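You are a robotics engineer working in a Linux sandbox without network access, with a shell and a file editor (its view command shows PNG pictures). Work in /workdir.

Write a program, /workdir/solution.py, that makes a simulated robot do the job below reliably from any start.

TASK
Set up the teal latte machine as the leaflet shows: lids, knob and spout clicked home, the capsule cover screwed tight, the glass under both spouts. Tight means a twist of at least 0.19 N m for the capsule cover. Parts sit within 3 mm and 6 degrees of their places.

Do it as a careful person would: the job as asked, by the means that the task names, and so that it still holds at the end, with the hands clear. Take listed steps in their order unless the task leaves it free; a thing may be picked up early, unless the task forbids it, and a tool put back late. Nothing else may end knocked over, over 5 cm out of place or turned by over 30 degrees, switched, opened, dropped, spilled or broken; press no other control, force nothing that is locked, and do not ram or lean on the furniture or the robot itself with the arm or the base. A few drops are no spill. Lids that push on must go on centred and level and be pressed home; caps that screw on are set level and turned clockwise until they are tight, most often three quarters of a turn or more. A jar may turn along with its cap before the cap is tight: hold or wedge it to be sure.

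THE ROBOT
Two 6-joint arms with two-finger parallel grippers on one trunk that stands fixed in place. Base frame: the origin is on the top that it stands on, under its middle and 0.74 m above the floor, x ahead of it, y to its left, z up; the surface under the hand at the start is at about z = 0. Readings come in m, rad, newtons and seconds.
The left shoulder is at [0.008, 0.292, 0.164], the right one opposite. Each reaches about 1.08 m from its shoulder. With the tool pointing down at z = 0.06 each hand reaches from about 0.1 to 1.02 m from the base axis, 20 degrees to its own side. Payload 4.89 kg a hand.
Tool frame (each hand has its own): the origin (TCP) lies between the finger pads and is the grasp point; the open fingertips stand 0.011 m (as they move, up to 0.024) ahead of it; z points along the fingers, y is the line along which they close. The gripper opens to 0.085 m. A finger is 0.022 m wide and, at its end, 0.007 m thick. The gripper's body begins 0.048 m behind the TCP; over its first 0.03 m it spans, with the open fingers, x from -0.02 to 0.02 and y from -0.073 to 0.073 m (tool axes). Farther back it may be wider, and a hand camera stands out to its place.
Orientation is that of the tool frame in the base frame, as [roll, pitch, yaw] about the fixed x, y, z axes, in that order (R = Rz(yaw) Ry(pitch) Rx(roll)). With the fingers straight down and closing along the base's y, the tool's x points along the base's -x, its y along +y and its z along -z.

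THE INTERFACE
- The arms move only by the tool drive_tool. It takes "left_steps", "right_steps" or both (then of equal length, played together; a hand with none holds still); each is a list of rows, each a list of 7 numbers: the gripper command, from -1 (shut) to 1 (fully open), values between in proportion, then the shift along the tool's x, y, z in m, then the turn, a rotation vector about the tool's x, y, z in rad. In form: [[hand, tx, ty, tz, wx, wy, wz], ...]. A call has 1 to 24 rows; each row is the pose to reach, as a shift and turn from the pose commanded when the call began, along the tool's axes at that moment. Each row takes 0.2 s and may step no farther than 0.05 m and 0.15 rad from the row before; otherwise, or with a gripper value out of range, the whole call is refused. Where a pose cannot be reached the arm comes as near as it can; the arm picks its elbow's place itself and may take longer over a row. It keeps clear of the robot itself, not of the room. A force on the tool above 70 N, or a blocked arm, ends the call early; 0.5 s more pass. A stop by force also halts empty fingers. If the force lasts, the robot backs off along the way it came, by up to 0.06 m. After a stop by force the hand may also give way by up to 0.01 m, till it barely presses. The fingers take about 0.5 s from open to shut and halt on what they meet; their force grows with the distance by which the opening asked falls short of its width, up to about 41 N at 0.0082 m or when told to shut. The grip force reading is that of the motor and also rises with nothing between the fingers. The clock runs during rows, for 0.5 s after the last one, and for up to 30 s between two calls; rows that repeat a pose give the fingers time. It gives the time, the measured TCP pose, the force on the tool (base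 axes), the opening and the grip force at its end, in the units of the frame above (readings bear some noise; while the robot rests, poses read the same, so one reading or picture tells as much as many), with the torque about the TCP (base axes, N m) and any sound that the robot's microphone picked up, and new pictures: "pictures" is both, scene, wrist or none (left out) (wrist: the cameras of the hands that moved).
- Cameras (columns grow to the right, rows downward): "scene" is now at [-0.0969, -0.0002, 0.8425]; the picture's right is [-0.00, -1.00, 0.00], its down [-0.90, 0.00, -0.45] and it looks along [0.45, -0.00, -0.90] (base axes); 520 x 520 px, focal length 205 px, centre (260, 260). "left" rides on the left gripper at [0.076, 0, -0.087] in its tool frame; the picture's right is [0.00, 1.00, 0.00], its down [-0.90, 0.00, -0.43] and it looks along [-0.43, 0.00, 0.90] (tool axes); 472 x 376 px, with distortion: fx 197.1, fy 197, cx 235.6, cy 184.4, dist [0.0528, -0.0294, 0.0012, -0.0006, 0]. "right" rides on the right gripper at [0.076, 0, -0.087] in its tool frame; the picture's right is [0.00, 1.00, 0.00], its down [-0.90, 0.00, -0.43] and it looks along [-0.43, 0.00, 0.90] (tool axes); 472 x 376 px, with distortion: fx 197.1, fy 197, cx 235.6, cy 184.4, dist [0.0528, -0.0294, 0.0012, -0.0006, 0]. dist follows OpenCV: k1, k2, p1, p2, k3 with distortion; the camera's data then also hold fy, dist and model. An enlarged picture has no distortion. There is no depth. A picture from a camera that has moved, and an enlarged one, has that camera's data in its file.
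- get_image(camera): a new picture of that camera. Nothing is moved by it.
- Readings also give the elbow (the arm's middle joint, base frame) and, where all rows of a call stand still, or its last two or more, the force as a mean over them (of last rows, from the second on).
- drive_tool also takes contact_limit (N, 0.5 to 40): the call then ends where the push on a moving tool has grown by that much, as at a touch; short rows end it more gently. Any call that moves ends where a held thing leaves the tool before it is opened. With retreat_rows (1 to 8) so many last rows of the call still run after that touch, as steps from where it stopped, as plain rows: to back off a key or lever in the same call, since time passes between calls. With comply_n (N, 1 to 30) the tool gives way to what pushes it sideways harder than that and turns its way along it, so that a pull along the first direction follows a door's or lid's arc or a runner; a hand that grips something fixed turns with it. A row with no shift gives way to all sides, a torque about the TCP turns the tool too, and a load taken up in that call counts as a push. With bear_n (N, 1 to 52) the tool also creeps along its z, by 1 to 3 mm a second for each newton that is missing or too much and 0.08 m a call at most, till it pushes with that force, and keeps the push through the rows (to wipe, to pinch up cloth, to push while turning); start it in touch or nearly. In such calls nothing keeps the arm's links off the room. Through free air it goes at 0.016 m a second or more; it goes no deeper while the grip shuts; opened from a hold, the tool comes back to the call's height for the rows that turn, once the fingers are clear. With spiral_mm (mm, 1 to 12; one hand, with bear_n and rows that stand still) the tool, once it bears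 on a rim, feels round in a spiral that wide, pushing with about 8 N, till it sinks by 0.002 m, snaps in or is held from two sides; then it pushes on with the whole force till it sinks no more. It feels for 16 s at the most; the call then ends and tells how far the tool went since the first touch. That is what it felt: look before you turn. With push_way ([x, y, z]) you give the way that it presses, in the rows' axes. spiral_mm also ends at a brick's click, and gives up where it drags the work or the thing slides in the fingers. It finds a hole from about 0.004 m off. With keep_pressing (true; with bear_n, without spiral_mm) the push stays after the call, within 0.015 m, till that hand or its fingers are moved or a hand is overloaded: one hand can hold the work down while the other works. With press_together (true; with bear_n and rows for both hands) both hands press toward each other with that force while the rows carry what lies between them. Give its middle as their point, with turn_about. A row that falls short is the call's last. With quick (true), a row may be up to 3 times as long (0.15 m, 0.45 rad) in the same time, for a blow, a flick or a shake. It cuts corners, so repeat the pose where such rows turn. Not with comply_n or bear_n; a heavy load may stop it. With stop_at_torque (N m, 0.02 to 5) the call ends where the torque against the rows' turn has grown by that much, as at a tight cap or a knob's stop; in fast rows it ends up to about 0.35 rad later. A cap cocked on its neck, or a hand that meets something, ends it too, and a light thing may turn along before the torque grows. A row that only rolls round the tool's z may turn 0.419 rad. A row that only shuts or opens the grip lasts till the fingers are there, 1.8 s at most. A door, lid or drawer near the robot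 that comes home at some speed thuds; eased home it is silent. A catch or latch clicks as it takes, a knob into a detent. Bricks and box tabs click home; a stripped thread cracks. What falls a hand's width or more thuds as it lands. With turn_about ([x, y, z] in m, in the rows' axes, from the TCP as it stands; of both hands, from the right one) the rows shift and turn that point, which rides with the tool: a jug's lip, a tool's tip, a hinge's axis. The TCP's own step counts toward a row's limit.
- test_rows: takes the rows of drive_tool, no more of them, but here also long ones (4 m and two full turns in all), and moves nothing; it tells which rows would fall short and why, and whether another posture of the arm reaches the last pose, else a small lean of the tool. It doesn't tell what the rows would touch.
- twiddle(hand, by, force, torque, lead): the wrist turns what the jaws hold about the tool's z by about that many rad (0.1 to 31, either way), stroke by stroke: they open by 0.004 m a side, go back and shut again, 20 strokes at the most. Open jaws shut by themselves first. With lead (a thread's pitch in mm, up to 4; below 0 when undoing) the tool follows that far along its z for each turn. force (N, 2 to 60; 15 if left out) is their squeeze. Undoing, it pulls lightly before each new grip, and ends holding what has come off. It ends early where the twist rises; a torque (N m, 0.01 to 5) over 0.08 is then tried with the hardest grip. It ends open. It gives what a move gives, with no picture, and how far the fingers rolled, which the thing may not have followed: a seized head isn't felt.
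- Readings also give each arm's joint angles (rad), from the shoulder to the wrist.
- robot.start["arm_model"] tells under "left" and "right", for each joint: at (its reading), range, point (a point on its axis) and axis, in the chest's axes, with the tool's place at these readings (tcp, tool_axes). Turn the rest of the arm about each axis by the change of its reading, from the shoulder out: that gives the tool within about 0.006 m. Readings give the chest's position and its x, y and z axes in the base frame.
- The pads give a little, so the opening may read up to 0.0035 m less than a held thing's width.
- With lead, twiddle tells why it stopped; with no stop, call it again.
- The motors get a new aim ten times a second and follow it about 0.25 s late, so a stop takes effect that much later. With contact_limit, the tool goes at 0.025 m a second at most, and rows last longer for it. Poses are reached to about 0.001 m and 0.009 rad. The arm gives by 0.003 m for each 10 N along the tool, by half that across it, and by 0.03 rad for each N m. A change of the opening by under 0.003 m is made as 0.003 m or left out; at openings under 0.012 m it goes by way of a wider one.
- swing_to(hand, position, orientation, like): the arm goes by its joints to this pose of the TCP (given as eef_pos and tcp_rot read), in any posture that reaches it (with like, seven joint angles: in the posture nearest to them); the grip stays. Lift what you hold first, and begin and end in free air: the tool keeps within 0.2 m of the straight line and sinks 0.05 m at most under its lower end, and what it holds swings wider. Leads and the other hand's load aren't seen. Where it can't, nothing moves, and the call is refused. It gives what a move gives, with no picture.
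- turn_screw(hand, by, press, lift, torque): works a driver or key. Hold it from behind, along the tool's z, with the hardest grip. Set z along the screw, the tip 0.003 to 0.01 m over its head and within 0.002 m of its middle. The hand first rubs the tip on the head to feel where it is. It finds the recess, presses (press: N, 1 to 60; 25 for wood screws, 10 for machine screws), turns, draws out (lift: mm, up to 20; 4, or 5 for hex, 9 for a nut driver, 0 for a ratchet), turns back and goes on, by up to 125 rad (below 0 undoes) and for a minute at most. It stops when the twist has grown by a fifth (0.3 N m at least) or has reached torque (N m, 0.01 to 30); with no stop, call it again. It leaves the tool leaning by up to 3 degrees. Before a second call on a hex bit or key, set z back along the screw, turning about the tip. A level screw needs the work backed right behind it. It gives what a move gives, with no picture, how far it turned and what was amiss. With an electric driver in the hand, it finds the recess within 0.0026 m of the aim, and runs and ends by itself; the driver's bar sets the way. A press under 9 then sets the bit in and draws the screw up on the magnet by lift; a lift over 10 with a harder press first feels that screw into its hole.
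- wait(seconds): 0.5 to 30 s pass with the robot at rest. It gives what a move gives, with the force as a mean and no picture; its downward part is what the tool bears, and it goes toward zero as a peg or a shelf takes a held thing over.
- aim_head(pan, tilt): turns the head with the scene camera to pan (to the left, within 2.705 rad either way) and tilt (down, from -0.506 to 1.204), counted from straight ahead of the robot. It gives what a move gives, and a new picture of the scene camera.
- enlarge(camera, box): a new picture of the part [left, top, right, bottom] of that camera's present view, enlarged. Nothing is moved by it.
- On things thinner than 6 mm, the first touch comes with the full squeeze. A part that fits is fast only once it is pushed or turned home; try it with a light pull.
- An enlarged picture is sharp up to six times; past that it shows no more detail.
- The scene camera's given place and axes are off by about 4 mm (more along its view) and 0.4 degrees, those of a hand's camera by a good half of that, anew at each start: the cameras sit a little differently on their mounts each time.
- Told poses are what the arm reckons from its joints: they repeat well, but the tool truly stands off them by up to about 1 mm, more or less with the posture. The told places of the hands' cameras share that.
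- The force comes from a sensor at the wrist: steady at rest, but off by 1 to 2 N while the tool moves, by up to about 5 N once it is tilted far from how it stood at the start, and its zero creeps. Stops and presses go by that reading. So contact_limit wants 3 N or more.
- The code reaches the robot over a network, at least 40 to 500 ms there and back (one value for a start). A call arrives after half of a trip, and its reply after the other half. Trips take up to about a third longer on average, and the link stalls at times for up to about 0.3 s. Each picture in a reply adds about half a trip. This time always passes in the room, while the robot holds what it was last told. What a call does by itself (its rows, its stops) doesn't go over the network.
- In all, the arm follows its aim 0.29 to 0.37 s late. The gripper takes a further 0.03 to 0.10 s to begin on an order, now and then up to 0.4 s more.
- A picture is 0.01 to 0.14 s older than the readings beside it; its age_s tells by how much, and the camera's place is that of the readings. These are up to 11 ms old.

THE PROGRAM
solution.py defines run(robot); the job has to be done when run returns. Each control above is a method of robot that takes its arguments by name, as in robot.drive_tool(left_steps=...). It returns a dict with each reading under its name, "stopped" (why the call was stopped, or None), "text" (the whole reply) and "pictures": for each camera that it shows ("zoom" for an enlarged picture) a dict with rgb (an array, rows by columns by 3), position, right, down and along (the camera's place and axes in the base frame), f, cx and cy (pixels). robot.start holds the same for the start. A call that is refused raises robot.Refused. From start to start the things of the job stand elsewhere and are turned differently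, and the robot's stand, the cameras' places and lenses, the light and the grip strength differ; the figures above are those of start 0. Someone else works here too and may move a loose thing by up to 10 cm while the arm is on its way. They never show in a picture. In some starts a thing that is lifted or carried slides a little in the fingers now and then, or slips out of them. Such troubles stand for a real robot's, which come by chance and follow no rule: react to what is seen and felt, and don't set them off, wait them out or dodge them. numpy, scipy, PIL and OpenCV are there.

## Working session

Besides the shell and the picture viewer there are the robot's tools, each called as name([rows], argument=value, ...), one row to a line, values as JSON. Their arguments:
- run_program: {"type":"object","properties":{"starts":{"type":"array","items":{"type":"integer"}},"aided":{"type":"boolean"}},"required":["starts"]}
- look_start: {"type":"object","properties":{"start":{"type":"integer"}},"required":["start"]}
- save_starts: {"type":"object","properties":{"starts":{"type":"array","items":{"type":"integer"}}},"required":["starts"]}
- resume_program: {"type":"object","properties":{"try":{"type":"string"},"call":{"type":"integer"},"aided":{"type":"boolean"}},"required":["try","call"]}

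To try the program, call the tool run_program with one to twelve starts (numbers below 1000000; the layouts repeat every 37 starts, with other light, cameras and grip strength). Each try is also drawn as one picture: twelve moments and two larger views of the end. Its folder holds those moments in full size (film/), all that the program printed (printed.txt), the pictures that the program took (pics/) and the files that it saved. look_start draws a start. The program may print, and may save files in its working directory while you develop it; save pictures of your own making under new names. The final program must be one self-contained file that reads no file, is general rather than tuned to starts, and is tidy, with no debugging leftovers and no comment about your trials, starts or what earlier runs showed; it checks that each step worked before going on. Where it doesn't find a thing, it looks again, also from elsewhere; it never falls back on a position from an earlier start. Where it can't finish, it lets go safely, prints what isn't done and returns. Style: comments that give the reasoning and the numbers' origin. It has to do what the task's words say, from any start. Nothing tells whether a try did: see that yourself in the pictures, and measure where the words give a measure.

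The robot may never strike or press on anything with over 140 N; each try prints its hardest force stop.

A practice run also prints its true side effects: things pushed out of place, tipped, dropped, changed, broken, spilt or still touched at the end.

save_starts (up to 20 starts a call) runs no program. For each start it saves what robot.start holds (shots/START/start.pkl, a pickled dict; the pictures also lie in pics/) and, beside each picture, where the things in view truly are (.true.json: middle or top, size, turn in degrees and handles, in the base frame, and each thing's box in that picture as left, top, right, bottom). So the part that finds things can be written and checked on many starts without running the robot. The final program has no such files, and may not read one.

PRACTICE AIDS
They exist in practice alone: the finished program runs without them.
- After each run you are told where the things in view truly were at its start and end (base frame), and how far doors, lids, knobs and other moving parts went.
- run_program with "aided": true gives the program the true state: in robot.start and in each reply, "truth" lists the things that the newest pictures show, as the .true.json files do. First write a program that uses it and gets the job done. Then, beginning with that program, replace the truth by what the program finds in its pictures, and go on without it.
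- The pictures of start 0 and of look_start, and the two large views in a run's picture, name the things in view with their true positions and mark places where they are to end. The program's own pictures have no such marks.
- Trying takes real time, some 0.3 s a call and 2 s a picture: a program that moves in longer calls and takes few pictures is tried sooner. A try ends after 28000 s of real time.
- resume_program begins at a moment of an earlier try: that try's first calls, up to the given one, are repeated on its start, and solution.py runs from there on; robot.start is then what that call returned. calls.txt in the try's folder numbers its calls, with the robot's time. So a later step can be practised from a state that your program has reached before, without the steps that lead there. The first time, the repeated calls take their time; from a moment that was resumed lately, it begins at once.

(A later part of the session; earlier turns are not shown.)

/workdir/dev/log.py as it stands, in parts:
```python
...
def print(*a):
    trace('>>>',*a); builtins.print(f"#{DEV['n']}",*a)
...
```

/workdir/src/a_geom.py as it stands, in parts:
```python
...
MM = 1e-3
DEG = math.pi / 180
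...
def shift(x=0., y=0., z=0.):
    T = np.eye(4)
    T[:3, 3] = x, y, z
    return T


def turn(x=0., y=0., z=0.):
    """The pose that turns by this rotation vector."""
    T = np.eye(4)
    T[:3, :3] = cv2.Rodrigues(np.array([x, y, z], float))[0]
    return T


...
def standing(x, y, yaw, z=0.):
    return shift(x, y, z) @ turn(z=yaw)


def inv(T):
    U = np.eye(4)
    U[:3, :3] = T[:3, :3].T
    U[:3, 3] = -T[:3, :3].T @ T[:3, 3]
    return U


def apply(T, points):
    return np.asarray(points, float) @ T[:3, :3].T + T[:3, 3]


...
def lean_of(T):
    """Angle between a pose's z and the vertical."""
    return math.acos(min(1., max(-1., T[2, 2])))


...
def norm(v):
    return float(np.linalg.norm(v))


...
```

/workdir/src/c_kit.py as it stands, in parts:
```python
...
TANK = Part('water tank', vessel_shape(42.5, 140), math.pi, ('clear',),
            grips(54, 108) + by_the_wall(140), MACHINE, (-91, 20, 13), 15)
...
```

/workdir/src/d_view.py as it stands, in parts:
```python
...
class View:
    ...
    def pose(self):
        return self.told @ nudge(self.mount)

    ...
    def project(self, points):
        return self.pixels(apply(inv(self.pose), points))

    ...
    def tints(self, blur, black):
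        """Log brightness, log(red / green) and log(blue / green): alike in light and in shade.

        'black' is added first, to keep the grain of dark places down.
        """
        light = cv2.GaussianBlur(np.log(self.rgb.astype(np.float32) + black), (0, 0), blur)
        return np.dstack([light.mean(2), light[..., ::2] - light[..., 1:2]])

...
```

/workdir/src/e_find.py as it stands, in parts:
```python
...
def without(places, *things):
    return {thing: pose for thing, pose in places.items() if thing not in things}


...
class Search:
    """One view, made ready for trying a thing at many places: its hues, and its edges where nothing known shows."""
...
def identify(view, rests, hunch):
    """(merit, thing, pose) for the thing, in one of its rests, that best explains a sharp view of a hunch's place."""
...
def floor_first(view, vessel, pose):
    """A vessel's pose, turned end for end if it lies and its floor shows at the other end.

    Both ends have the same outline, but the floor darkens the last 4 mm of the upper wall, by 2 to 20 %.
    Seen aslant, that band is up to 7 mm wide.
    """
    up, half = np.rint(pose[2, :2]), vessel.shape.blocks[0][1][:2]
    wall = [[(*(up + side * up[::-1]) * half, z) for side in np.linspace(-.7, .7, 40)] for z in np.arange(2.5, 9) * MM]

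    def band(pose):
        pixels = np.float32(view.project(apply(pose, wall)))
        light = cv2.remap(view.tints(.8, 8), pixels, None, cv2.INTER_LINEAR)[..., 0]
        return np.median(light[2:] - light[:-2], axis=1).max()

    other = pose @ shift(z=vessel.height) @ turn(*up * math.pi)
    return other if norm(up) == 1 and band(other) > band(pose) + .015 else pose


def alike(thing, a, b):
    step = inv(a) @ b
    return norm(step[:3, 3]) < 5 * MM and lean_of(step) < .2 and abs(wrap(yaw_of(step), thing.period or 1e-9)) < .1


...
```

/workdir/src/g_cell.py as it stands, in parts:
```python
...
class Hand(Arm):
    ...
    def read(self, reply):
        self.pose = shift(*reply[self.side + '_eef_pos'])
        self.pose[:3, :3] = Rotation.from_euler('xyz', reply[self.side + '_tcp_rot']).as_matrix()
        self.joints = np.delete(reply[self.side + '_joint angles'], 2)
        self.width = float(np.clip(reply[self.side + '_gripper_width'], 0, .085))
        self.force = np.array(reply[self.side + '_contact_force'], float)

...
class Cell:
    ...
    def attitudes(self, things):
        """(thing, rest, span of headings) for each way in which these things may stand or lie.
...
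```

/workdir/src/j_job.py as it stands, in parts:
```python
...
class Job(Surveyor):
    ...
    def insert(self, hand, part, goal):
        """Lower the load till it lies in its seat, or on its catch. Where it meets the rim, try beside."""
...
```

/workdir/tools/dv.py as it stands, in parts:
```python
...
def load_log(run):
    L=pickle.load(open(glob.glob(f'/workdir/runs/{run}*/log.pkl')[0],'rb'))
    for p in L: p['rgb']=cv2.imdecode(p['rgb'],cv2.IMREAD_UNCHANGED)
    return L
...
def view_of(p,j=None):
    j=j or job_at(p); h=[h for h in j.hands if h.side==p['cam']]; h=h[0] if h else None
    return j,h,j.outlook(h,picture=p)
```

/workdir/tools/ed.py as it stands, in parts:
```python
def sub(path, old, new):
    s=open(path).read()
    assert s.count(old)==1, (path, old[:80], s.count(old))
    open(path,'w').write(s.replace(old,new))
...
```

View /workdir/pics/wide2.png

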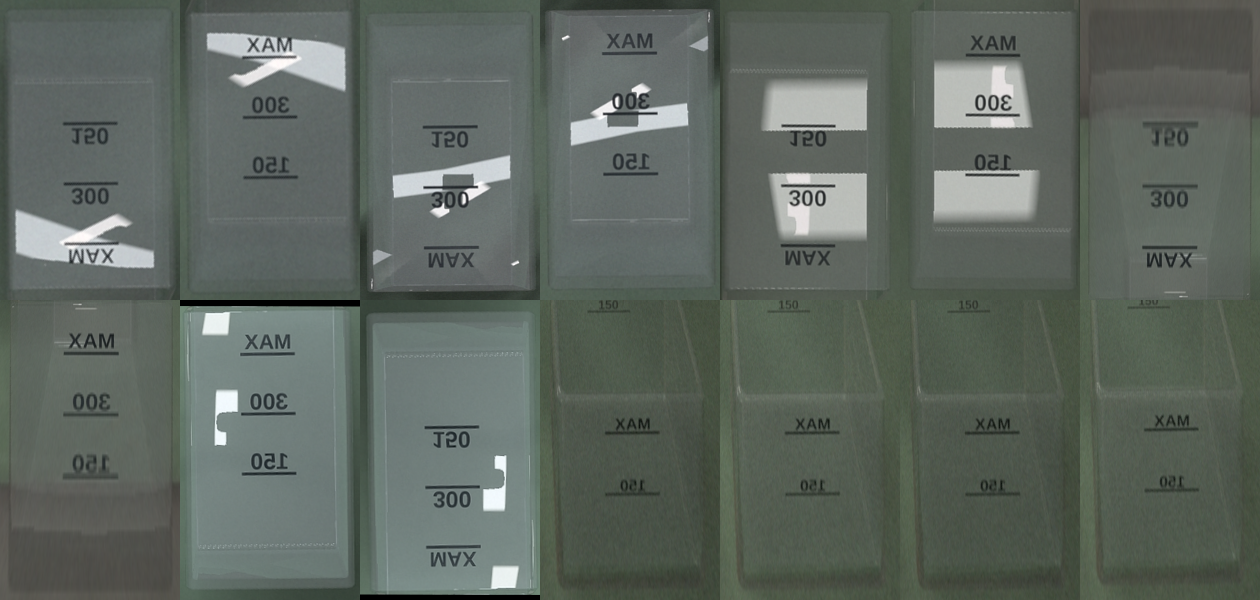

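```bash
cd /workdir && python3 - <<'E'
import sys; sys.path.insert(0,'tools')
from ed import sub
s=open('src/e_find.py').read()
a=s.index('    Seen aslant, that band is up to 7 mm wide.'); b=s.index('def alike(')
sub('src/e_find.py',s[a:b],'''    Seen aslant, that band is up to 7 mm wide. A long wall also has the mark MAX, 9 to 22 mm from the mouth.
    """
    up, half = np.rint(pose[2, :2]), vessel.shape.blocks[0][1][:2]

    def upper_wall(pose, share, heights):
        """Its brightness at these heights (mm), over this share of its width."""
        points = [[(*(up + side * share * up[::-1]) * half, z * MM) for side in np.linspace(-1, 1, 40)] for z in heights]
        pixels = np.clip(view.project(apply(pose, points)), 0, view.size - 1)
        return cv2.remap(view.tints(.8, 8)[..., 0], np.float32(pixels), None, cv2.INTER_LINEAR)

    def like_a_floor(pose):
        band = upper_wall(pose, .7, np.arange(2.5, 9))
        ink = cv2.morphologyEx(upper_wall(pose, .35, np.arange(9, 26, .7)), cv2.MORPH_BLACKHAT, np.ones((7, 7)))
        return np.median(band[2:] - band[:-2], axis=1).max() - 3 * abs(up[1]) * ink.mean()

    other = pose @ shift(z=vessel.height) @ turn(*up * math.pi)
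    return other if norm(up) == 1 and like_a_floor(other) > like_a_floor(pose) + .015 else pose


''')
E
cat > dev/t125.py <<'E'
exec(open('/workdir/tools/dv.py').read())
import time
if len(sys.argv)>1:
    _g=Search.guesses
    Search.guesses=lambda s,t,r,y,spot=None,reach=.02:_g(s,t,r,y,spot,max(reach,float(sys.argv[1])))
r=np.random.default_rng(1)
for run,ns,a in (('055_start3',(86,94,98),180),('055_start6',(108,111),180),('055_start9',(77,78),0)):
    L=load_log(run)
    for n in ns:
        p=[q for q in L if q['n']==n][0]; j,h,v=view_of(p); t=p['truth']['tall water tank']; j.dropped.add(TANK)
        T=standing(*t['centre'][:2],(t['yaw']+a)*DEG)@TANK.falls[0][0]; F=standing(*t['centre'][:2],(t['yaw']+a+180)*DEG)@TANK.falls[0][0]
        v.places=without(v.places,TANK)
        ok=[lean_of(inv(T)@floor_first(v,TANK,shift(*r.normal(0,.0015,2))@X))<.3 for X in (T,F)*10]
        out=[]
        for off in ((0,0),(0,.05),(0,-.05),(.02,.07),(-.02,-.07)):
            t0=time.time()
            H=standing(*t['centre'][:2],t['yaw']*DEG)@shift(*off)
            w,_,P=identify(v,j.attitudes([TANK]),(TANK,H))
            out.append(f"{w:.2f}/{norm(P[:3,3]-T[:3,3])*1e3:.0f}mm")
        print(run,n,'ends',sum(ok),'/20',*out,f'{time.time()-t0:.1f}s',flush=True)
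E
(python3 dev/t125.py > /tmp/a.txt & python3 dev/t125.py .075 > /tmp/b.txt; wait); cat /tmp/a.txt; echo; cat /tmp/b.txt
```

```text
055_start3 86 ends 20 /20 0.55/1mm 0.39/1mm 0.55/1mm 0.33/177mm 0.38/56mm 2.4s
055_start3 94 ends 20 /20 0.51/3mm 0.57/2mm 0.46/3mm 0.41/105mm 0.39/22mm 2.5s
055_start3 98 ends 20 /20 0.66/1mm 0.66/1mm 0.67/1mm 0.52/176mm 0.46/64mm 2.2s
055_start6 108 ends 20 /20 0.51/1mm 0.53/2mm 0.53/2mm 0.52/110mm 0.30/37mm 2.3s
055_start6 111 ends 20 /20 0.63/1mm 0.59/143mm 0.35/44mm 0.58/140mm 0.36/44mm 2.1s
055_start9 77 ends 20 /20 0.55/1mm 0.52/59mm 0.56/1mm 0.53/51mm 0.47/22mm 1.8s
055_start9 78 ends 20 /20 0.58/1mm 0.46/59mm 0.57/1mm 0.45/51mm 0.49/37mm 2.0s

055_start3 86 ends 20 /20 0.56/1mm 0.46/106mm 0.55/1mm 0.56/1mm 0.57/2mm 2.2s
055_start3 94 ends 20 /20 0.51/3mm 0.52/3mm 0.45/2mm 0.46/3mm 0.46/3mm 2.4s
055_start3 98 ends 20 /20 0.66/1mm 0.67/1mm 0.67/1mm 0.67/1mm 0.67/1mm 2.0s
055_start6 108 ends 20 /20 0.52/1mm 0.52/1mm 0.52/1mm 0.63/1mm 0.52/1mm 2.3s
055_start6 111 ends 20 /20 0.74/1mm 0.74/1mm 0.74/1mm 0.74/1mm 0.63/1mm 2.0s
055_start9 77 ends 20 /20 0.55/1mm 0.55/1mm 0.59/1mm 0.51/57mm 0.55/1mm 1.8s
055_start9 78 ends 20 /20 0.59/1mm 0.58/0mm 0.59/0mm 0.58/1mm 0.57/1mm 2.1s
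```

```bash
cd /workdir && ls && diff -r src data/src_052 ; awk 'length>120 {print FILENAME": "FNR}' src/*.py
```

```text
data
dev
pics
runs
shots
solution.py
src
start0
tools
diff -r src/c_kit.py data/src_052/c_kit.py
273,275c273
< # On a long wall the tank is as wide as the open jaws, which just slide over its rounded edges.
< TANK.may_fall(FLAT_SIDES, slanted(54, 115, tilts=(45, 90)) + slanted(54, 25, tilts=(90, 135, 180))
<               + slanted(85, 115, (90,), (45, 90)) + slanted(85, 70, (90,), (90,)) + slanted(85, 25, (90,), (90, 135)))
---
> TANK.may_fall(FLAT_SIDES, slanted(54, 115, tilts=(45, 90)) + slanted(54, 25, tilts=(135, 180)))
diff -r src/e_find.py data/src_052/e_find.py
268c268
<     Seen aslant, that band is up to 7 mm wide. A long wall also has the mark MAX, 9 to 22 mm from the mouth.
---
>     Seen aslant, that band is up to 7 mm wide.
270a271
>     wall = [[(*(up + side * up[::-1]) * half, z) for side in np.linspace(-.7, .7, 40)] for z in np.arange(2.5, 9) * MM]
272,281c273,276
<     def upper_wall(pose, share, heights):
<         """Its brightness at these heights (mm), over this share of its width."""
<         points = [[(*(up + side * share * up[::-1]) * half, z * MM) for side in np.linspace(-1, 1, 40)] for z in heights]
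<         pixels = np.clip(view.project(apply(pose, points)), 0, view.size - 1)
<         return cv2.remap(view.tints(.8, 8)[..., 0], np.float32(pixels), None, cv2.INTER_LINEAR)
< 
<     def like_a_floor(pose):
<         band = upper_wall(pose, .7, np.arange(2.5, 9))
<         ink = cv2.morphologyEx(upper_wall(pose, .35, np.arange(9, 26, .7)), cv2.MORPH_BLACKHAT, np.ones((7, 7)))
<         return np.median(band[2:] - band[:-2], axis=1).max() - 3 * abs(up[1]) * ink.mean()
---
>     def band(pose):
>         pixels = np.float32(view.project(apply(pose, wall)))
>         light = cv2.remap(view.tints(.8, 8), pixels, None, cv2.INTER_LINEAR)[..., 0]
>         return np.median(light[2:] - light[:-2], axis=1).max()
284c279
<     return other if norm(up) == 1 and like_a_floor(other) > like_a_floor(pose) + .015 else pose
---
>     return other if norm(up) == 1 and band(other) > band(pose) + .015 else pose
diff -r src/h_plan.py data/src_052/h_plan.py
141,143c141,142
<             # Jaws that can't open any wider might draw the part out of its seat again.
<             takes = [(hand, grip) for hand, grip in takes if hand in hands and grip.tilt <= steepest
<                      and (any_view or grip.seen_from_above) and grip.width < .08]
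---
>             takes = [(hand, grip) for hand, grip in takes
>                      if hand in hands and grip.tilt <= steepest and (any_view or grip.seen_from_above)]
src/e_find.py: 274
```

```bash
cd /workdir && cat src/e_find.py
```

```text
# ---------------------------------------------------------- finding things

# The job's share of the bench, in cells of 1 cm.
CELLS = np.array([(x, y, 0) for x in np.arange(-.03, .7, .01) for y in np.arange(-.54, .63, .01)])
# Hues as log(red / green) and log(blue / green), less those of the bench's top in the same
# picture. That takes out the light and the camera's colour cast.
HUES = [('bench', 0, 0), ('clear', .03, .06), ('grey', .15, .12), ('cream', .19, .02), ('teal', -.3, .15),
        ('teal', -.1, .16), ('brown', .36, -.23), ('brown', .58, -.45), ('purple', .6, .85)]
# A shape that lies right has 0.6 to 0.9 of its edges met, one that lies wrong less than half.
SEEN = .5
# The merit of a right guess is 0.5 to 0.8; a wrong one gets near that only on another thing, which that then claims.
FOUND = .45
# How far a first guess may be off: shift (m) and turn (rad) in level axes, the camera's own errors included.
GUESSED = np.array([5, 5, 1.5, .3, .3, 4]) * MM_DEG
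# The same, as a rule and at the worst, by a camera whose mount is known: on the bench, and stuck in a hole or a seat.
ON_BENCH = np.array([[4, 4, .7, .15, .15, 3], [6, 6, .3, 0, 0, 5]]) * MM_DEG
STUCK = np.array([[3, 3, .7, 1.5, 1.5, 3], [3, 3, .7, 2.5, 2.5, 5]]) * MM_DEG
# Leaning on something, by a guess that is made in steps of 12 degrees.
HEAPED = np.array([[3, 3, 3, 3, 3, 3], [4, 4, 5, 6, 6, 4]]) * MM_DEG
# Just let go in its seat. Between the pads, with y from one to the other; a round head may also roll there.
LET_GO = np.array([[2, 2, 1.5, 1.5, 1.5, 2], [4, 4, 3, 4, 4, 4]]) * MM_DEG
IN_HAND = np.array([[.4, .6, .5, .4, .3, .5], [4, .6, 5, .6, 5, .6]]) * MM_DEG
BY_ITS_HEAD = np.array([[.4, .6, .5, .4, .3, .5], [4, .6, 5, 2, 3, 4]]) * MM_DEG
# Closing in on a seat: the whole machine, and then the host with its play.
AS_A_WHOLE = np.array([1.5, 1.5, .7, .15, .15, .7]) * MM_DEG
WITH_PLAY = np.array([[1, 1, .4, .1, .1, .7], [2, 2, .5, .2, .2, 1.2]]) * MM_DEG
# The grid after a jolt: in its tray, or with one side 6 mm up on the tray's rim.
JOLTED = np.array([[2, 2, 1.5, 2.5, 2.5, 2], [5, 5, 3, 5, 5, 6]]) * MM_DEG


def without(places, *things):
    return {thing: pose for thing, pose in places.items() if thing not in things}


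def at(image, pixels):
    return image[np.rint(pixels[:, 1]).astype(int), np.rint(pixels[:, 0]).astype(int)]


class Search:
    """One view, made ready for trying a thing at many places: its hues, and its edges where nothing known shows."""

    def __init__(self, view):
        # The tolerances below, which count in pixels, suit at most 0.9 of them to the millimetre.
        sight = np.r_[(view.size / 2 - view.centre) / view.f, 1]
        scale = view.f * max(-sight @ view.pose[2, :3], .3) / view.pose[2, 3]
        self.view = view = view.shrunk(min(1., 900 / scale))
        self.cells = CELLS[clearance(CELLS + 3 * MM * UP, without(view.places, BENCH)) > 8 * MM]
        self.open = self.unexplained()
        hues = view.tints(1.2, 8)[..., 1:]
        bare = at(hues, self.showing(0)[1])
        bare = bare[::1 + len(bare) // 400]
        # The bench's top has one hue all over, so that is the commonest.
        alike = np.linalg.norm(bare[:, None] - bare, axis=2) < .03
        bench = np.median(bare[alike[alike.sum(1).argmax()]], 0) if len(bare) else 0
        self.hue = self.open * np.argmin([((hues - bench - np.float32(hue[1:])) ** 2).sum(2) for hue in HUES], 0)
        view.crests[:, ~self.open] = UNSEEN

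    def unexplained(self):
        """The pixels that show neither the robot nor a thing that is known."""
        view = self.view
        columns, rows = view.size // 4
        grid = (np.dstack(np.meshgrid(range(columns), range(rows))).reshape(-1, 2) + .5) * view.size / (columns, rows)
        rays = np.c_[(grid - view.centre) / view.f, np.ones(len(grid))]
        depths = view.pose[2, 3] / np.maximum(-rays @ view.pose[2, :3], .2)
        free = np.uint8(~view.hidden(rays * depths[:, None])).reshape(rows, columns)
        free = cv2.resize(free, tuple(view.size), interpolation=cv2.INTER_NEAREST) > 0
        free[[0, -1]] = free[:, [0, -1]] = False
        return free

    def showing(self, height):
        """The points at this height over the free cells that show in the view, with their pixels and depths."""
        points = self.cells + height * UP
        in_camera = apply(inv(self.view.pose), points)
        pixels = self.view.pixels(in_camera)
        keep = self.view.inside(pixels) & (in_camera[:, 2] > .05)
        keep[keep] = at(self.open, pixels[keep])
        return points[keep], pixels[keep], in_camera[keep, 2]

    def blobs(self, colours, height, radius, fill):
        """The points at this height where a patch of about this radius has these colours, the likeliest first.

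        A thin thing fills only so much of the patch.
        """
        points, pixels, depths = self.showing(height)
        sums = cv2.integral(np.uint8(np.isin(self.hue, [k for k, hue in enumerate(HUES) if hue[0] in colours])))

        def share(reach):
            half = np.maximum(reach * self.view.f / depths, 1.5)[:, None]
            low, high = (np.clip(np.rint(pixels + side * half), 0, self.view.size) for side in (-1, 1))
            a, b, c, d = (at(sums, np.c_[x[:, 0], y[:, 1]]) for x in (low, high) for y in (low, high))
            return (a - b - c + d) / (high - low).prod(1)

        # A wall has the colour all round, a part only in the middle.
        merits = share(.45 * radius) + share(.8 * radius) - 1.5 * share(2 * radius)
        for _ in range(6):
            if merits.max(initial=0) < .3 * fill:
                return
            best = points[merits.argmax()]
            yield best
            merits[np.linalg.norm(points - best, axis=1) < max(.8 * radius, .025)] = 0

    def guesses(self, thing, rest, yaws, spot=None, reach=.02):
        """(share of its edges that are roughly met, pose) for a thing that rests in this way, the best first.

        It is tried within reach of this spot, or else of wherever its colours show.
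        """
        hull = apply(rest, thing.shape.hull)
        middle = (hull.min(0) + hull.max(0)) / 2
        radius = np.hypot(*(hull - middle)[:, :2].T).max()
        fill = min(1., .8 * cv2.contourArea(cv2.convexHull(np.float32(hull[:, :2] / radius))))
        step, reach = max(2.5 * MM, radius / 40, reach / 18), max(reach, .5 * radius)
        steps = np.arange(-reach, reach + MM, step)
        camera, out = inv(self.view.pose), []
        offsets = np.array([(x, y, 0) for x in steps for y in steps])
        # The capsule's underside is of grey foil.
        colours = thing.colours + ('grey',) * (thing is CAPSULE and fallen(rest))
        for blob in self.blobs(colours, middle[2], radius, fill) if spot is None else [spot]:
            best = 0, None
            for yaw in np.arange(yaws[0], yaws[1] + 1e-3, min(2.2 * step / radius, 20 * DEG)):
                pose = standing(*blob[:2], yaw) @ shift(-middle[0], -middle[1]) @ rest
                _, points, normals, weight = self.view.facing(thing.shape, camera @ pose)
                some = np.s_[::1 + len(points) // 80]
                shifted = points[some] + offsets[:, None] @ camera[:3, :3].T
                met = self.view.roughly_met(shifted, normals[some], weight[some])
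                best = max(best, (met.max(), shift(*offsets[met.argmax()]) @ pose), key=lambda guess: guess[0])
            out.append(best)
        return sorted(out, key=lambda guess: -guess[0])


def middle_of(thing, pose):
    """A level frame in the middle of a thing."""
    return shift(*apply(pose, thing.shape.hull).mean(0))


def kept_level(thing, pose, found):
    """The pose, slid and turned over what it stands on as far as it was found to be."""
    before, after = middle_of(thing, pose), middle_of(thing, found)
    return standing(*after[:2, 3], yaw_of(found @ inv(pose)), before[2, 3]) @ inv(before) @ pose


def judge(views, thing, pose):
    """A thing's pose by the best of these views, the share of its edges that they meet, and how much they show.

    The last is 1 for each sharp view of the whole thing.
    """
    shares = np.array([visible(view, thing.shape, pose) for view in views])
    # A view is sharp with 0.8 pixels to the millimetre, or with 40 across the thing.
    scales = np.array([view.f / norm(view.pose[:3, 3] - pose[:3, 3]) for view in views])
    weights = shares ** 2 * np.minimum(1, scales * max(1 / 800, thing.radius / 60))
    best = [k for k in np.argsort(-weights)[:3] if shares[k] > .4]
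    if not best:
        return pose, 0., 0.
    reaches = max(7, 60 * thing.radius), 5, 3, 2, 1.2
    fits = [refit(views[k], thing.shape, pose, GUESSED, reaches, middle_of(thing, pose)) for k in best]
    met = np.average([met for _, met in fits], weights=weights[best])
    return kept_level(thing, pose, fits[0][0]), met, weights[best].sum()


def merit(met, shown):
    """The share of a thing's edges that are met, drawn towards chance where little of it shows."""
    return (met * shown + UNSEEN * .2) / (shown + .2)


def candidates(rests, views):
    """(merit, thing, pose) for all that looks like a thing in one of its rests, the best first."""
    guesses, judged = [], []
    for search in map(Search, views):
        for thing, rest, yaws in rests:
            guesses += [(rough, thing, pose) for rough, pose in search.guesses(thing, rest, yaws)[:3] if rough > .3]
    for _, thing, pose in sorted(guesses, key=lambda guess: -guess[0]):
        if not any(other is thing and alike(thing, pose, found) for _, other, found in judged):
            found, met, shown = judge(views, thing, pose)
            judged.append((merit(met, shown), thing, found))
    return sorted(judged, key=lambda candidate: -candidate[0])


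def find_leaflet(view, pose):
    """The leaflet's pose by a view of the scene camera; this pose, if it doesn't show."""
    view.places = without(view.places, LEAFLET, ROOM)
    fits = [(pose, SEEN), judge([view], LEAFLET, pose)]
    # Its panels repeat every 84 mm and have a printed frame: a fit that lies on those meets up to 0.93 of the edges.
    if fits[1][1] < .94:
        guesses = [pose] + [guess for *_, guess in candidates([(LEAFLET, *LEAFLET.rests[0])], [view])[:2]]
        fits += [judge([view], LEAFLET, guess @ shift(.084 * step, back))
                 for guess in guesses for step in range(-2, 3) for back in (-.015, 0, .015)]
    return max(fits, key=lambda result: result[1] - .3 * norm(result[0][:3, 3] - pose[:3, 3]))[0]


def locate(view, thing, pose):
    """A thing's pose by a sharp view, from a guess up to 12 mm off, and the share of its edges met."""
    if not lies_flat(thing, pose):
        return seek(view, thing.shape, pose, STUCK, middle_of(thing, pose))
    found, met = seek(view, thing.shape, pose, ON_BENCH, middle_of(thing, pose))
    return kept_level(thing, pose, found), met


def identify(view, rests, hunch):
    """(merit, thing, pose) for the thing, in one of its rests, that best explains a sharp view of a hunch's place."""
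    def fitted(guesses):
        fits = [(thing, *locate(view, thing, pose)) for thing, pose in guesses]
        return [(merit(met, visible(view, thing.shape, pose) ** 2), thing, pose, met)
                for thing, pose, met in fits if vacant(thing, pose, view.places)]

    def evidence(rival):
        """The edges that are met beyond what a wrong attitude meets. Most things that fall stay upright."""
        _, thing, pose, met = rival
        return view.edges(thing.shape, inv(view.pose) @ pose)[4].sum() * (met - .35) * (1 if fallen(pose) else 1.15)

    search, spot = Search(view), middle_of(*hunch)[:3, 3]
    guesses = sorted(((rough, thing, pose) for thing, rest, yaws in rests
                      for rough, pose in search.guesses(thing, rest, yaws, spot)), key=lambda guess: -guess[0])
    rivals = fitted([hunch] + [guess[1:] for guess in guesses[:5]])
    _, best, *_ = max(rivals, key=lambda rival: rival[0], default=(0, None))
    # The share of edges that are met would favour an attitude that shows nothing but an outline.
    rivals += fitted([(thing, pose) for _, thing, pose in guesses[5:] if thing is best])
    worth, thing, pose = max((rival for rival in rivals if rival[1] is best), key=evidence, default=(0, *hunch))[:3]
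    return worth, thing, floor_first(view, thing, pose) if thing in (TANK, CONTAINER) else pose


def heaps(part):
    """The rests of a part that lies on the machine's base, 28 mm up, or that leans on something."""
    for rest, _ in part.rests + part.falls:
        yield raised(rest, .028)
        for lean, axis in itertools.product((12, -12, 24, -24, 36, -36), np.eye(3)[:2]):
            pose = turn(*axis * lean * DEG) @ rest
            yield raised(pose, -part.shape.heights(pose)[0])


def rummage(views, part, hunch):
    """(merit, pose) for a fallen part within 60 mm of this pose, even if something holds it off the bench.

    With so many attitudes to choose from, one picture always offers a wrong one that fits. Several have to agree.
    """
    def gap(pose):
        return clearance(apply(pose, part.shape.samples[::4, :3]), without(views[0].places, BENCH)).min()

    def agreed(pose, ray):
        about = middle_of(part, pose)
        terms = [(view, part.shape, lambda x, seen=inv(view.pose) @ about: seen @ nudge(x) @ inv(about) @ pose)
                 for view in views]
        # How far off it lies along its first line of sight is the least certain.
        x, met = max((fit(terms, HEAPED[1], (6, 4, 3, 2, 1.2, .8, .8), np.r_[ray * depth, 0, 0, 0])
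                      for depth in (-.012, 0, .012)), key=lambda result: result[1])
        pose = about @ nudge(x) @ inv(about) @ pose
        return merit(met, sum(visible(view, part.shape, pose) ** 2 for view in views) / 2), pose

    found = [agreed(hunch, UP)]
    for view in views[:2]:
        bare = copy.copy(view)
        bare.places = {}
        search, spot = Search(bare), middle_of(part, hunch)[:3, 3]
        guesses = [guess for rest in heaps(part) for guess in search.guesses(part, rest, (0, 2 * math.pi), spot, .06)]
        touching = [guess for guess in guesses if abs(gap(guess[1])) < .011]
        for _, pose in sorted(touching, key=lambda guess: -guess[0])[:6]:
            pose, _ = seek(view, part.shape, pose, HEAPED, middle_of(part, pose), 0)
            found.append(agreed(pose, unit(pose[:3, 3] - view.pose[:3, 3])))
    possible = [(worth, pose) for worth, pose in found if gap(pose) > -6 * MM and part.shape.heights(pose)[0] > -4 * MM]
    worth, pose = max(possible, key=lambda result: result[0] - .05 * fallen(result[1]), default=(0, hunch))
    return worth, floor_first(views[0], part, pose) if part in (TANK, CONTAINER) else pose


def floor_first(view, vessel, pose):
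    """A vessel's pose, turned end for end if it lies and its floor shows at the other end.

    Both ends have the same outline, but the floor darkens the last 4 mm of the upper wall, by 2 to 20 %.
    Seen aslant, that band is up to 7 mm wide. A long wall also has the mark MAX, 9 to 22 mm from the mouth.
    """
    up, half = np.rint(pose[2, :2]), vessel.shape.blocks[0][1][:2]

    def upper_wall(pose, share, heights):
        """Its brightness at these heights (mm), over this share of its width."""
        points = [[(*(up + side * share * up[::-1]) * half, z * MM) for side in np.linspace(-1, 1, 40)] for z in heights]
        pixels = np.clip(view.project(apply(pose, points)), 0, view.size - 1)
        return cv2.remap(view.tints(.8, 8)[..., 0], np.float32(pixels), None, cv2.INTER_LINEAR)

    def like_a_floor(pose):
        band = upper_wall(pose, .7, np.arange(2.5, 9))
        ink = cv2.morphologyEx(upper_wall(pose, .35, np.arange(9, 26, .7)), cv2.MORPH_BLACKHAT, np.ones((7, 7)))
        return np.median(band[2:] - band[:-2], axis=1).max() - 3 * abs(up[1]) * ink.mean()

    other = pose @ shift(z=vessel.height) @ turn(*up * math.pi)
    return other if norm(up) == 1 and like_a_floor(other) > like_a_floor(pose) + .015 else pose


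def alike(thing, a, b):
    step = inv(a) @ b
    return norm(step[:3, 3]) < 5 * MM and lean_of(step) < .2 and abs(wrap(yaw_of(step), thing.period or 1e-9)) < .1


def on_bench(thing, pose):
    return thing.shape.heights(pose)[0] < 3.5 * MM


def lies_flat(thing, pose):
    """Whether a thing rests on the bench alone, in one of its own attitudes."""
    return on_bench(thing, pose) and any(norm(pose[2, :3] - rest[2, :3]) < .06 for rest, _ in thing.rests + thing.falls)


def fallen(pose):
    return lean_of(pose) > 45 * DEG


def vacant(thing, pose, places):
    """Whether none of these things stands on the bench where this one would."""
    if ROOM in places and thing in PARTS:
        # The riser's place is known only to 10 mm.
        riser = blocks_of({ROOM: places[ROOM]})[0]
        if block_gaps(middle_of(thing, pose)[:3, 3], *riser) < -10 * MM:
            return False
    points = np.vstack([thing.shape.hull, [frame[:3, 3] for frame, _ in thing.shape.blocks]])
    others = {other: there for other, there in without(places, BENCH, ROOM).items() if on_bench(other, there)}
    # A thin thing can't reach deep into another one, so those are compared by their footprints.
    own, *prints = [cv2.convexHull(np.float32(apply(there, other.shape.hull)[:, :2] / MM))
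                    for other, there in [(thing, pose), *without(others, MACHINE, MAST).items()]]
    shared = any(cv2.intersectConvexConvex(own, other)[0] > .4 * min(map(cv2.contourArea, (own, other)))
                 for other in prints)
    return not on_bench(thing, pose) or not shared and clearance(apply(pose, points), others).min() > -3 * MM
```

```bash
cd /workdir && cat dev/cases3.py && cat dev/sabo.py && cat tools/build.py && cat dev/t125.py
```

```text
STRADDLE=slanted(85,115,(90,),(45,90))+slanted(85,70,(90,),(90,))
MOUTH=TANK.fallen_grips[-4:]; BASE=TANK.fallen_grips[:-4]
_hover=Job.hover
def _hv(self,part,pose,tool):
    if part is TANK and abs(tool[0,3])<.02:
        t=pose@tool; tip=apply(t,(0,0,fingertip(.085)))
        return raised(t,part.shape.heights(pose)[1]+.035-tip[2])
    return _hover(self,part,pose,tool)
Job.hover=_hv
def _run(robot):
    job=Job(robot); DEV['spill']={}
    TANK.fallen_grips=BASE+MOUTH
    _lay(job,TANK,[(90,0,0)])
    TANK.fallen_grips=BASE+STRADDLE
    _g=Job.grasp
    def g(self,plan):
        DEV['all']=True
        try: _g(self,plan)
        finally: DEV['all']=False
    Job.grasp=g
    try: job.install(TANK)
    except Trouble as trouble: print('Giving up',trouble)
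    job.wind_up()
LAYOUT_M={0: [0.373, -0.061], 1: [0.397, -0.015], 2: [0.357, 0.035], 3: [0.373, 0.084], 4: [0.345, 0.083], 5: [0.407, 0.072], 6: [0.395, 0.083], 7: [0.385, 0.027], 8: [0.306, -0.015], 9: [0.421, -0.066], 10: [0.351, -0.01], 11: [0.406, 0.102]}

def _layout():
    c=DEV['truth']['teal latte machine']['centre'][:2]
    return min(LAYOUT_M,key=lambda i:norm(np.subtract(LAYOUT_M[i],c)))
def _spill(job,hand,tilt):
    part=hand.load[0]; trace(f"#{DEV['n']} == SPILL {part.name} {tilt}")
    for spot in itertools.islice(job.spots(part,hand.load_pose,part.falls[0][0]),0,None,8):
        tools=[]
        for z in (.06,.09,.12,.16):
            for yaw in range(0,360,30):
                for s in (1,-1):
                    T=tool_at((*spot[:2,3],z),yaw*DEG,s*min(tilt,130)*DEG,hand.width); q=hand.solve(T)[0]
                    if np.isfinite(q).all() and job.space(hand).gaps(q,.085,hand.load)[0]>.012: tools.append((z*30+np.abs(q-hand.joints).sum()*.3-lean_of(T@hand.load[1]),q))
        for _,q in sorted(tools,key=lambda t:t[0])[:12]:
            if job.route(hand,q) is not None:
                job.gets_to(hand,[q])
                job.robot.drive_tool(**{hand.side+'_steps':[[1,0,0,0,0,0,0]]*5})
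                job.drive(hand,[hand.pose]*3)
                return
    trace('no way to spill')
_take=Job.take
def _take_and_spill(self,plan):
    _take(self,plan)
    tilt=DEV['spill'].pop(plan.part,None)
    if tilt: _spill(self,plan.hand,tilt)
Job.take=_take_and_spill
def _rest(part,att):
    p=copy.copy(part); p.falls=[]; Part.may_fall(p,[att],[]); return p.falls[0][0]
def _lay_plan(job,part,att):
    old=part.grips; part.grips=old+part.fallen_grips+(grips(43,13.5,(90,),(60,-60,68,-68))+grips(55,6.5,(0,),(60,-60,68,-68)) if part is TANK_LID else [])
    try: return job.aside(part,bool,_rest(part,att))
    finally: part.grips=old
def _lay(job,part,atts):
    for att in atts:
        job.survey(part); trace(f"#{DEV['n']} == LAY {part.name} {att}")
        plan=_lay_plan(job,part,att)
        if not plan and fallen(job.places[part]):
            plan=next(filter(None,(job.aside(part,lambda places:(s:=copy.copy(job),setattr(s,'places',places),_lay_plan(s,part,att))[2],r) for r,_ in part.falls if abs(lean_of(r)-lean_of(job.places[part]))<.1)),None)
            if plan: job.take(plan); job.hand_on(plan,0); job.survey(part); plan=_lay_plan(job,part,att)
        if not plan: print('cannot lay',part.name,att); return
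        job.take(plan); job.hand_on(plan,0)
    job.hunches=[]; job.dropped.add(part); job.lose(part,standing(*plan.spot[:2,3]+(.04,.03),0)); job.retire(*job.hands)
    job.call('get_image',camera='scene'); t=[t for n,t in DEV['truth'].items() if TRUE_NAMES.get(n) is part][0]
    print('LAID',part.name,t['centre'],t.get('tilt'))
def _run(robot):
    order,DEV['spill']=CASES.get(_layout(),(PARTS,{})); DEV['spill']=dict(DEV['spill'])
    job=Job(robot)
    for part in order:
        if part.host is MACHINE or part.host in job.seated:
            try:
                if isinstance(DEV['spill'].get(part),list):
                    try: _lay(job,part,DEV['spill'].pop(part))
                    except Trouble as trouble: print('while laying:',trouble); job.wind_up()
                job.install(part)
            except Trouble as trouble:
                print(f'Giving up: {trouble}.'); job.wind_up()
            except Exception:
                trace(traceback.format_exc()); builtins.print(traceback.format_exc()[-500:]); job.wind_up()
    job.wind_up()
    print('Not fitted:',[part.name for part in order if part not in job.seated])
import sys,glob
parts=sorted(glob.glob('/workdir/src/*.py'))+['/workdir/dev/%s.py'%n for n in sys.argv[1:]]
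open('/workdir/solution.py','w').write(''.join(open(p).read() for p in parts))
compile(open('/workdir/solution.py').read(),'solution.py','exec')
print('built',sum(1 for _ in open('/workdir/solution.py')),'lines')
exec(open('/workdir/tools/dv.py').read())
import time
if len(sys.argv)>1:
    _g=Search.guesses
    Search.guesses=lambda s,t,r,y,spot=None,reach=.02:_g(s,t,r,y,spot,max(reach,float(sys.argv[1])))
r=np.random.default_rng(1)
for run,ns,a in (('055_start3',(86,94,98),180),('055_start6',(108,111),180),('055_start9',(77,78),0)):
    L=load_log(run)
    for n in ns:
        p=[q for q in L if q['n']==n][0]; j,h,v=view_of(p); t=p['truth']['tall water tank']; j.dropped.add(TANK)
        T=standing(*t['centre'][:2],(t['yaw']+a)*DEG)@TANK.falls[0][0]; F=standing(*t['centre'][:2],(t['yaw']+a+180)*DEG)@TANK.falls[0][0]
        v.places=without(v.places,TANK)
        ok=[lean_of(inv(T)@floor_first(v,TANK,shift(*r.normal(0,.0015,2))@X))<.3 for X in (T,F)*10]
        out=[]
        for off in ((0,0),(0,.05),(0,-.05),(.02,.07),(-.02,-.07)):
            t0=time.time()
            H=standing(*t['centre'][:2],t['yaw']*DEG)@shift(*off)
            w,_,P=identify(v,j.attitudes([TANK]),(TANK,H))
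            out.append(f"{w:.2f}/{norm(P[:3,3]-T[:3,3])*1e3:.0f}mm")
        print(run,n,'ends',sum(ok),'/20',*out,f'{time.time()-t0:.1f}s',flush=True)
```

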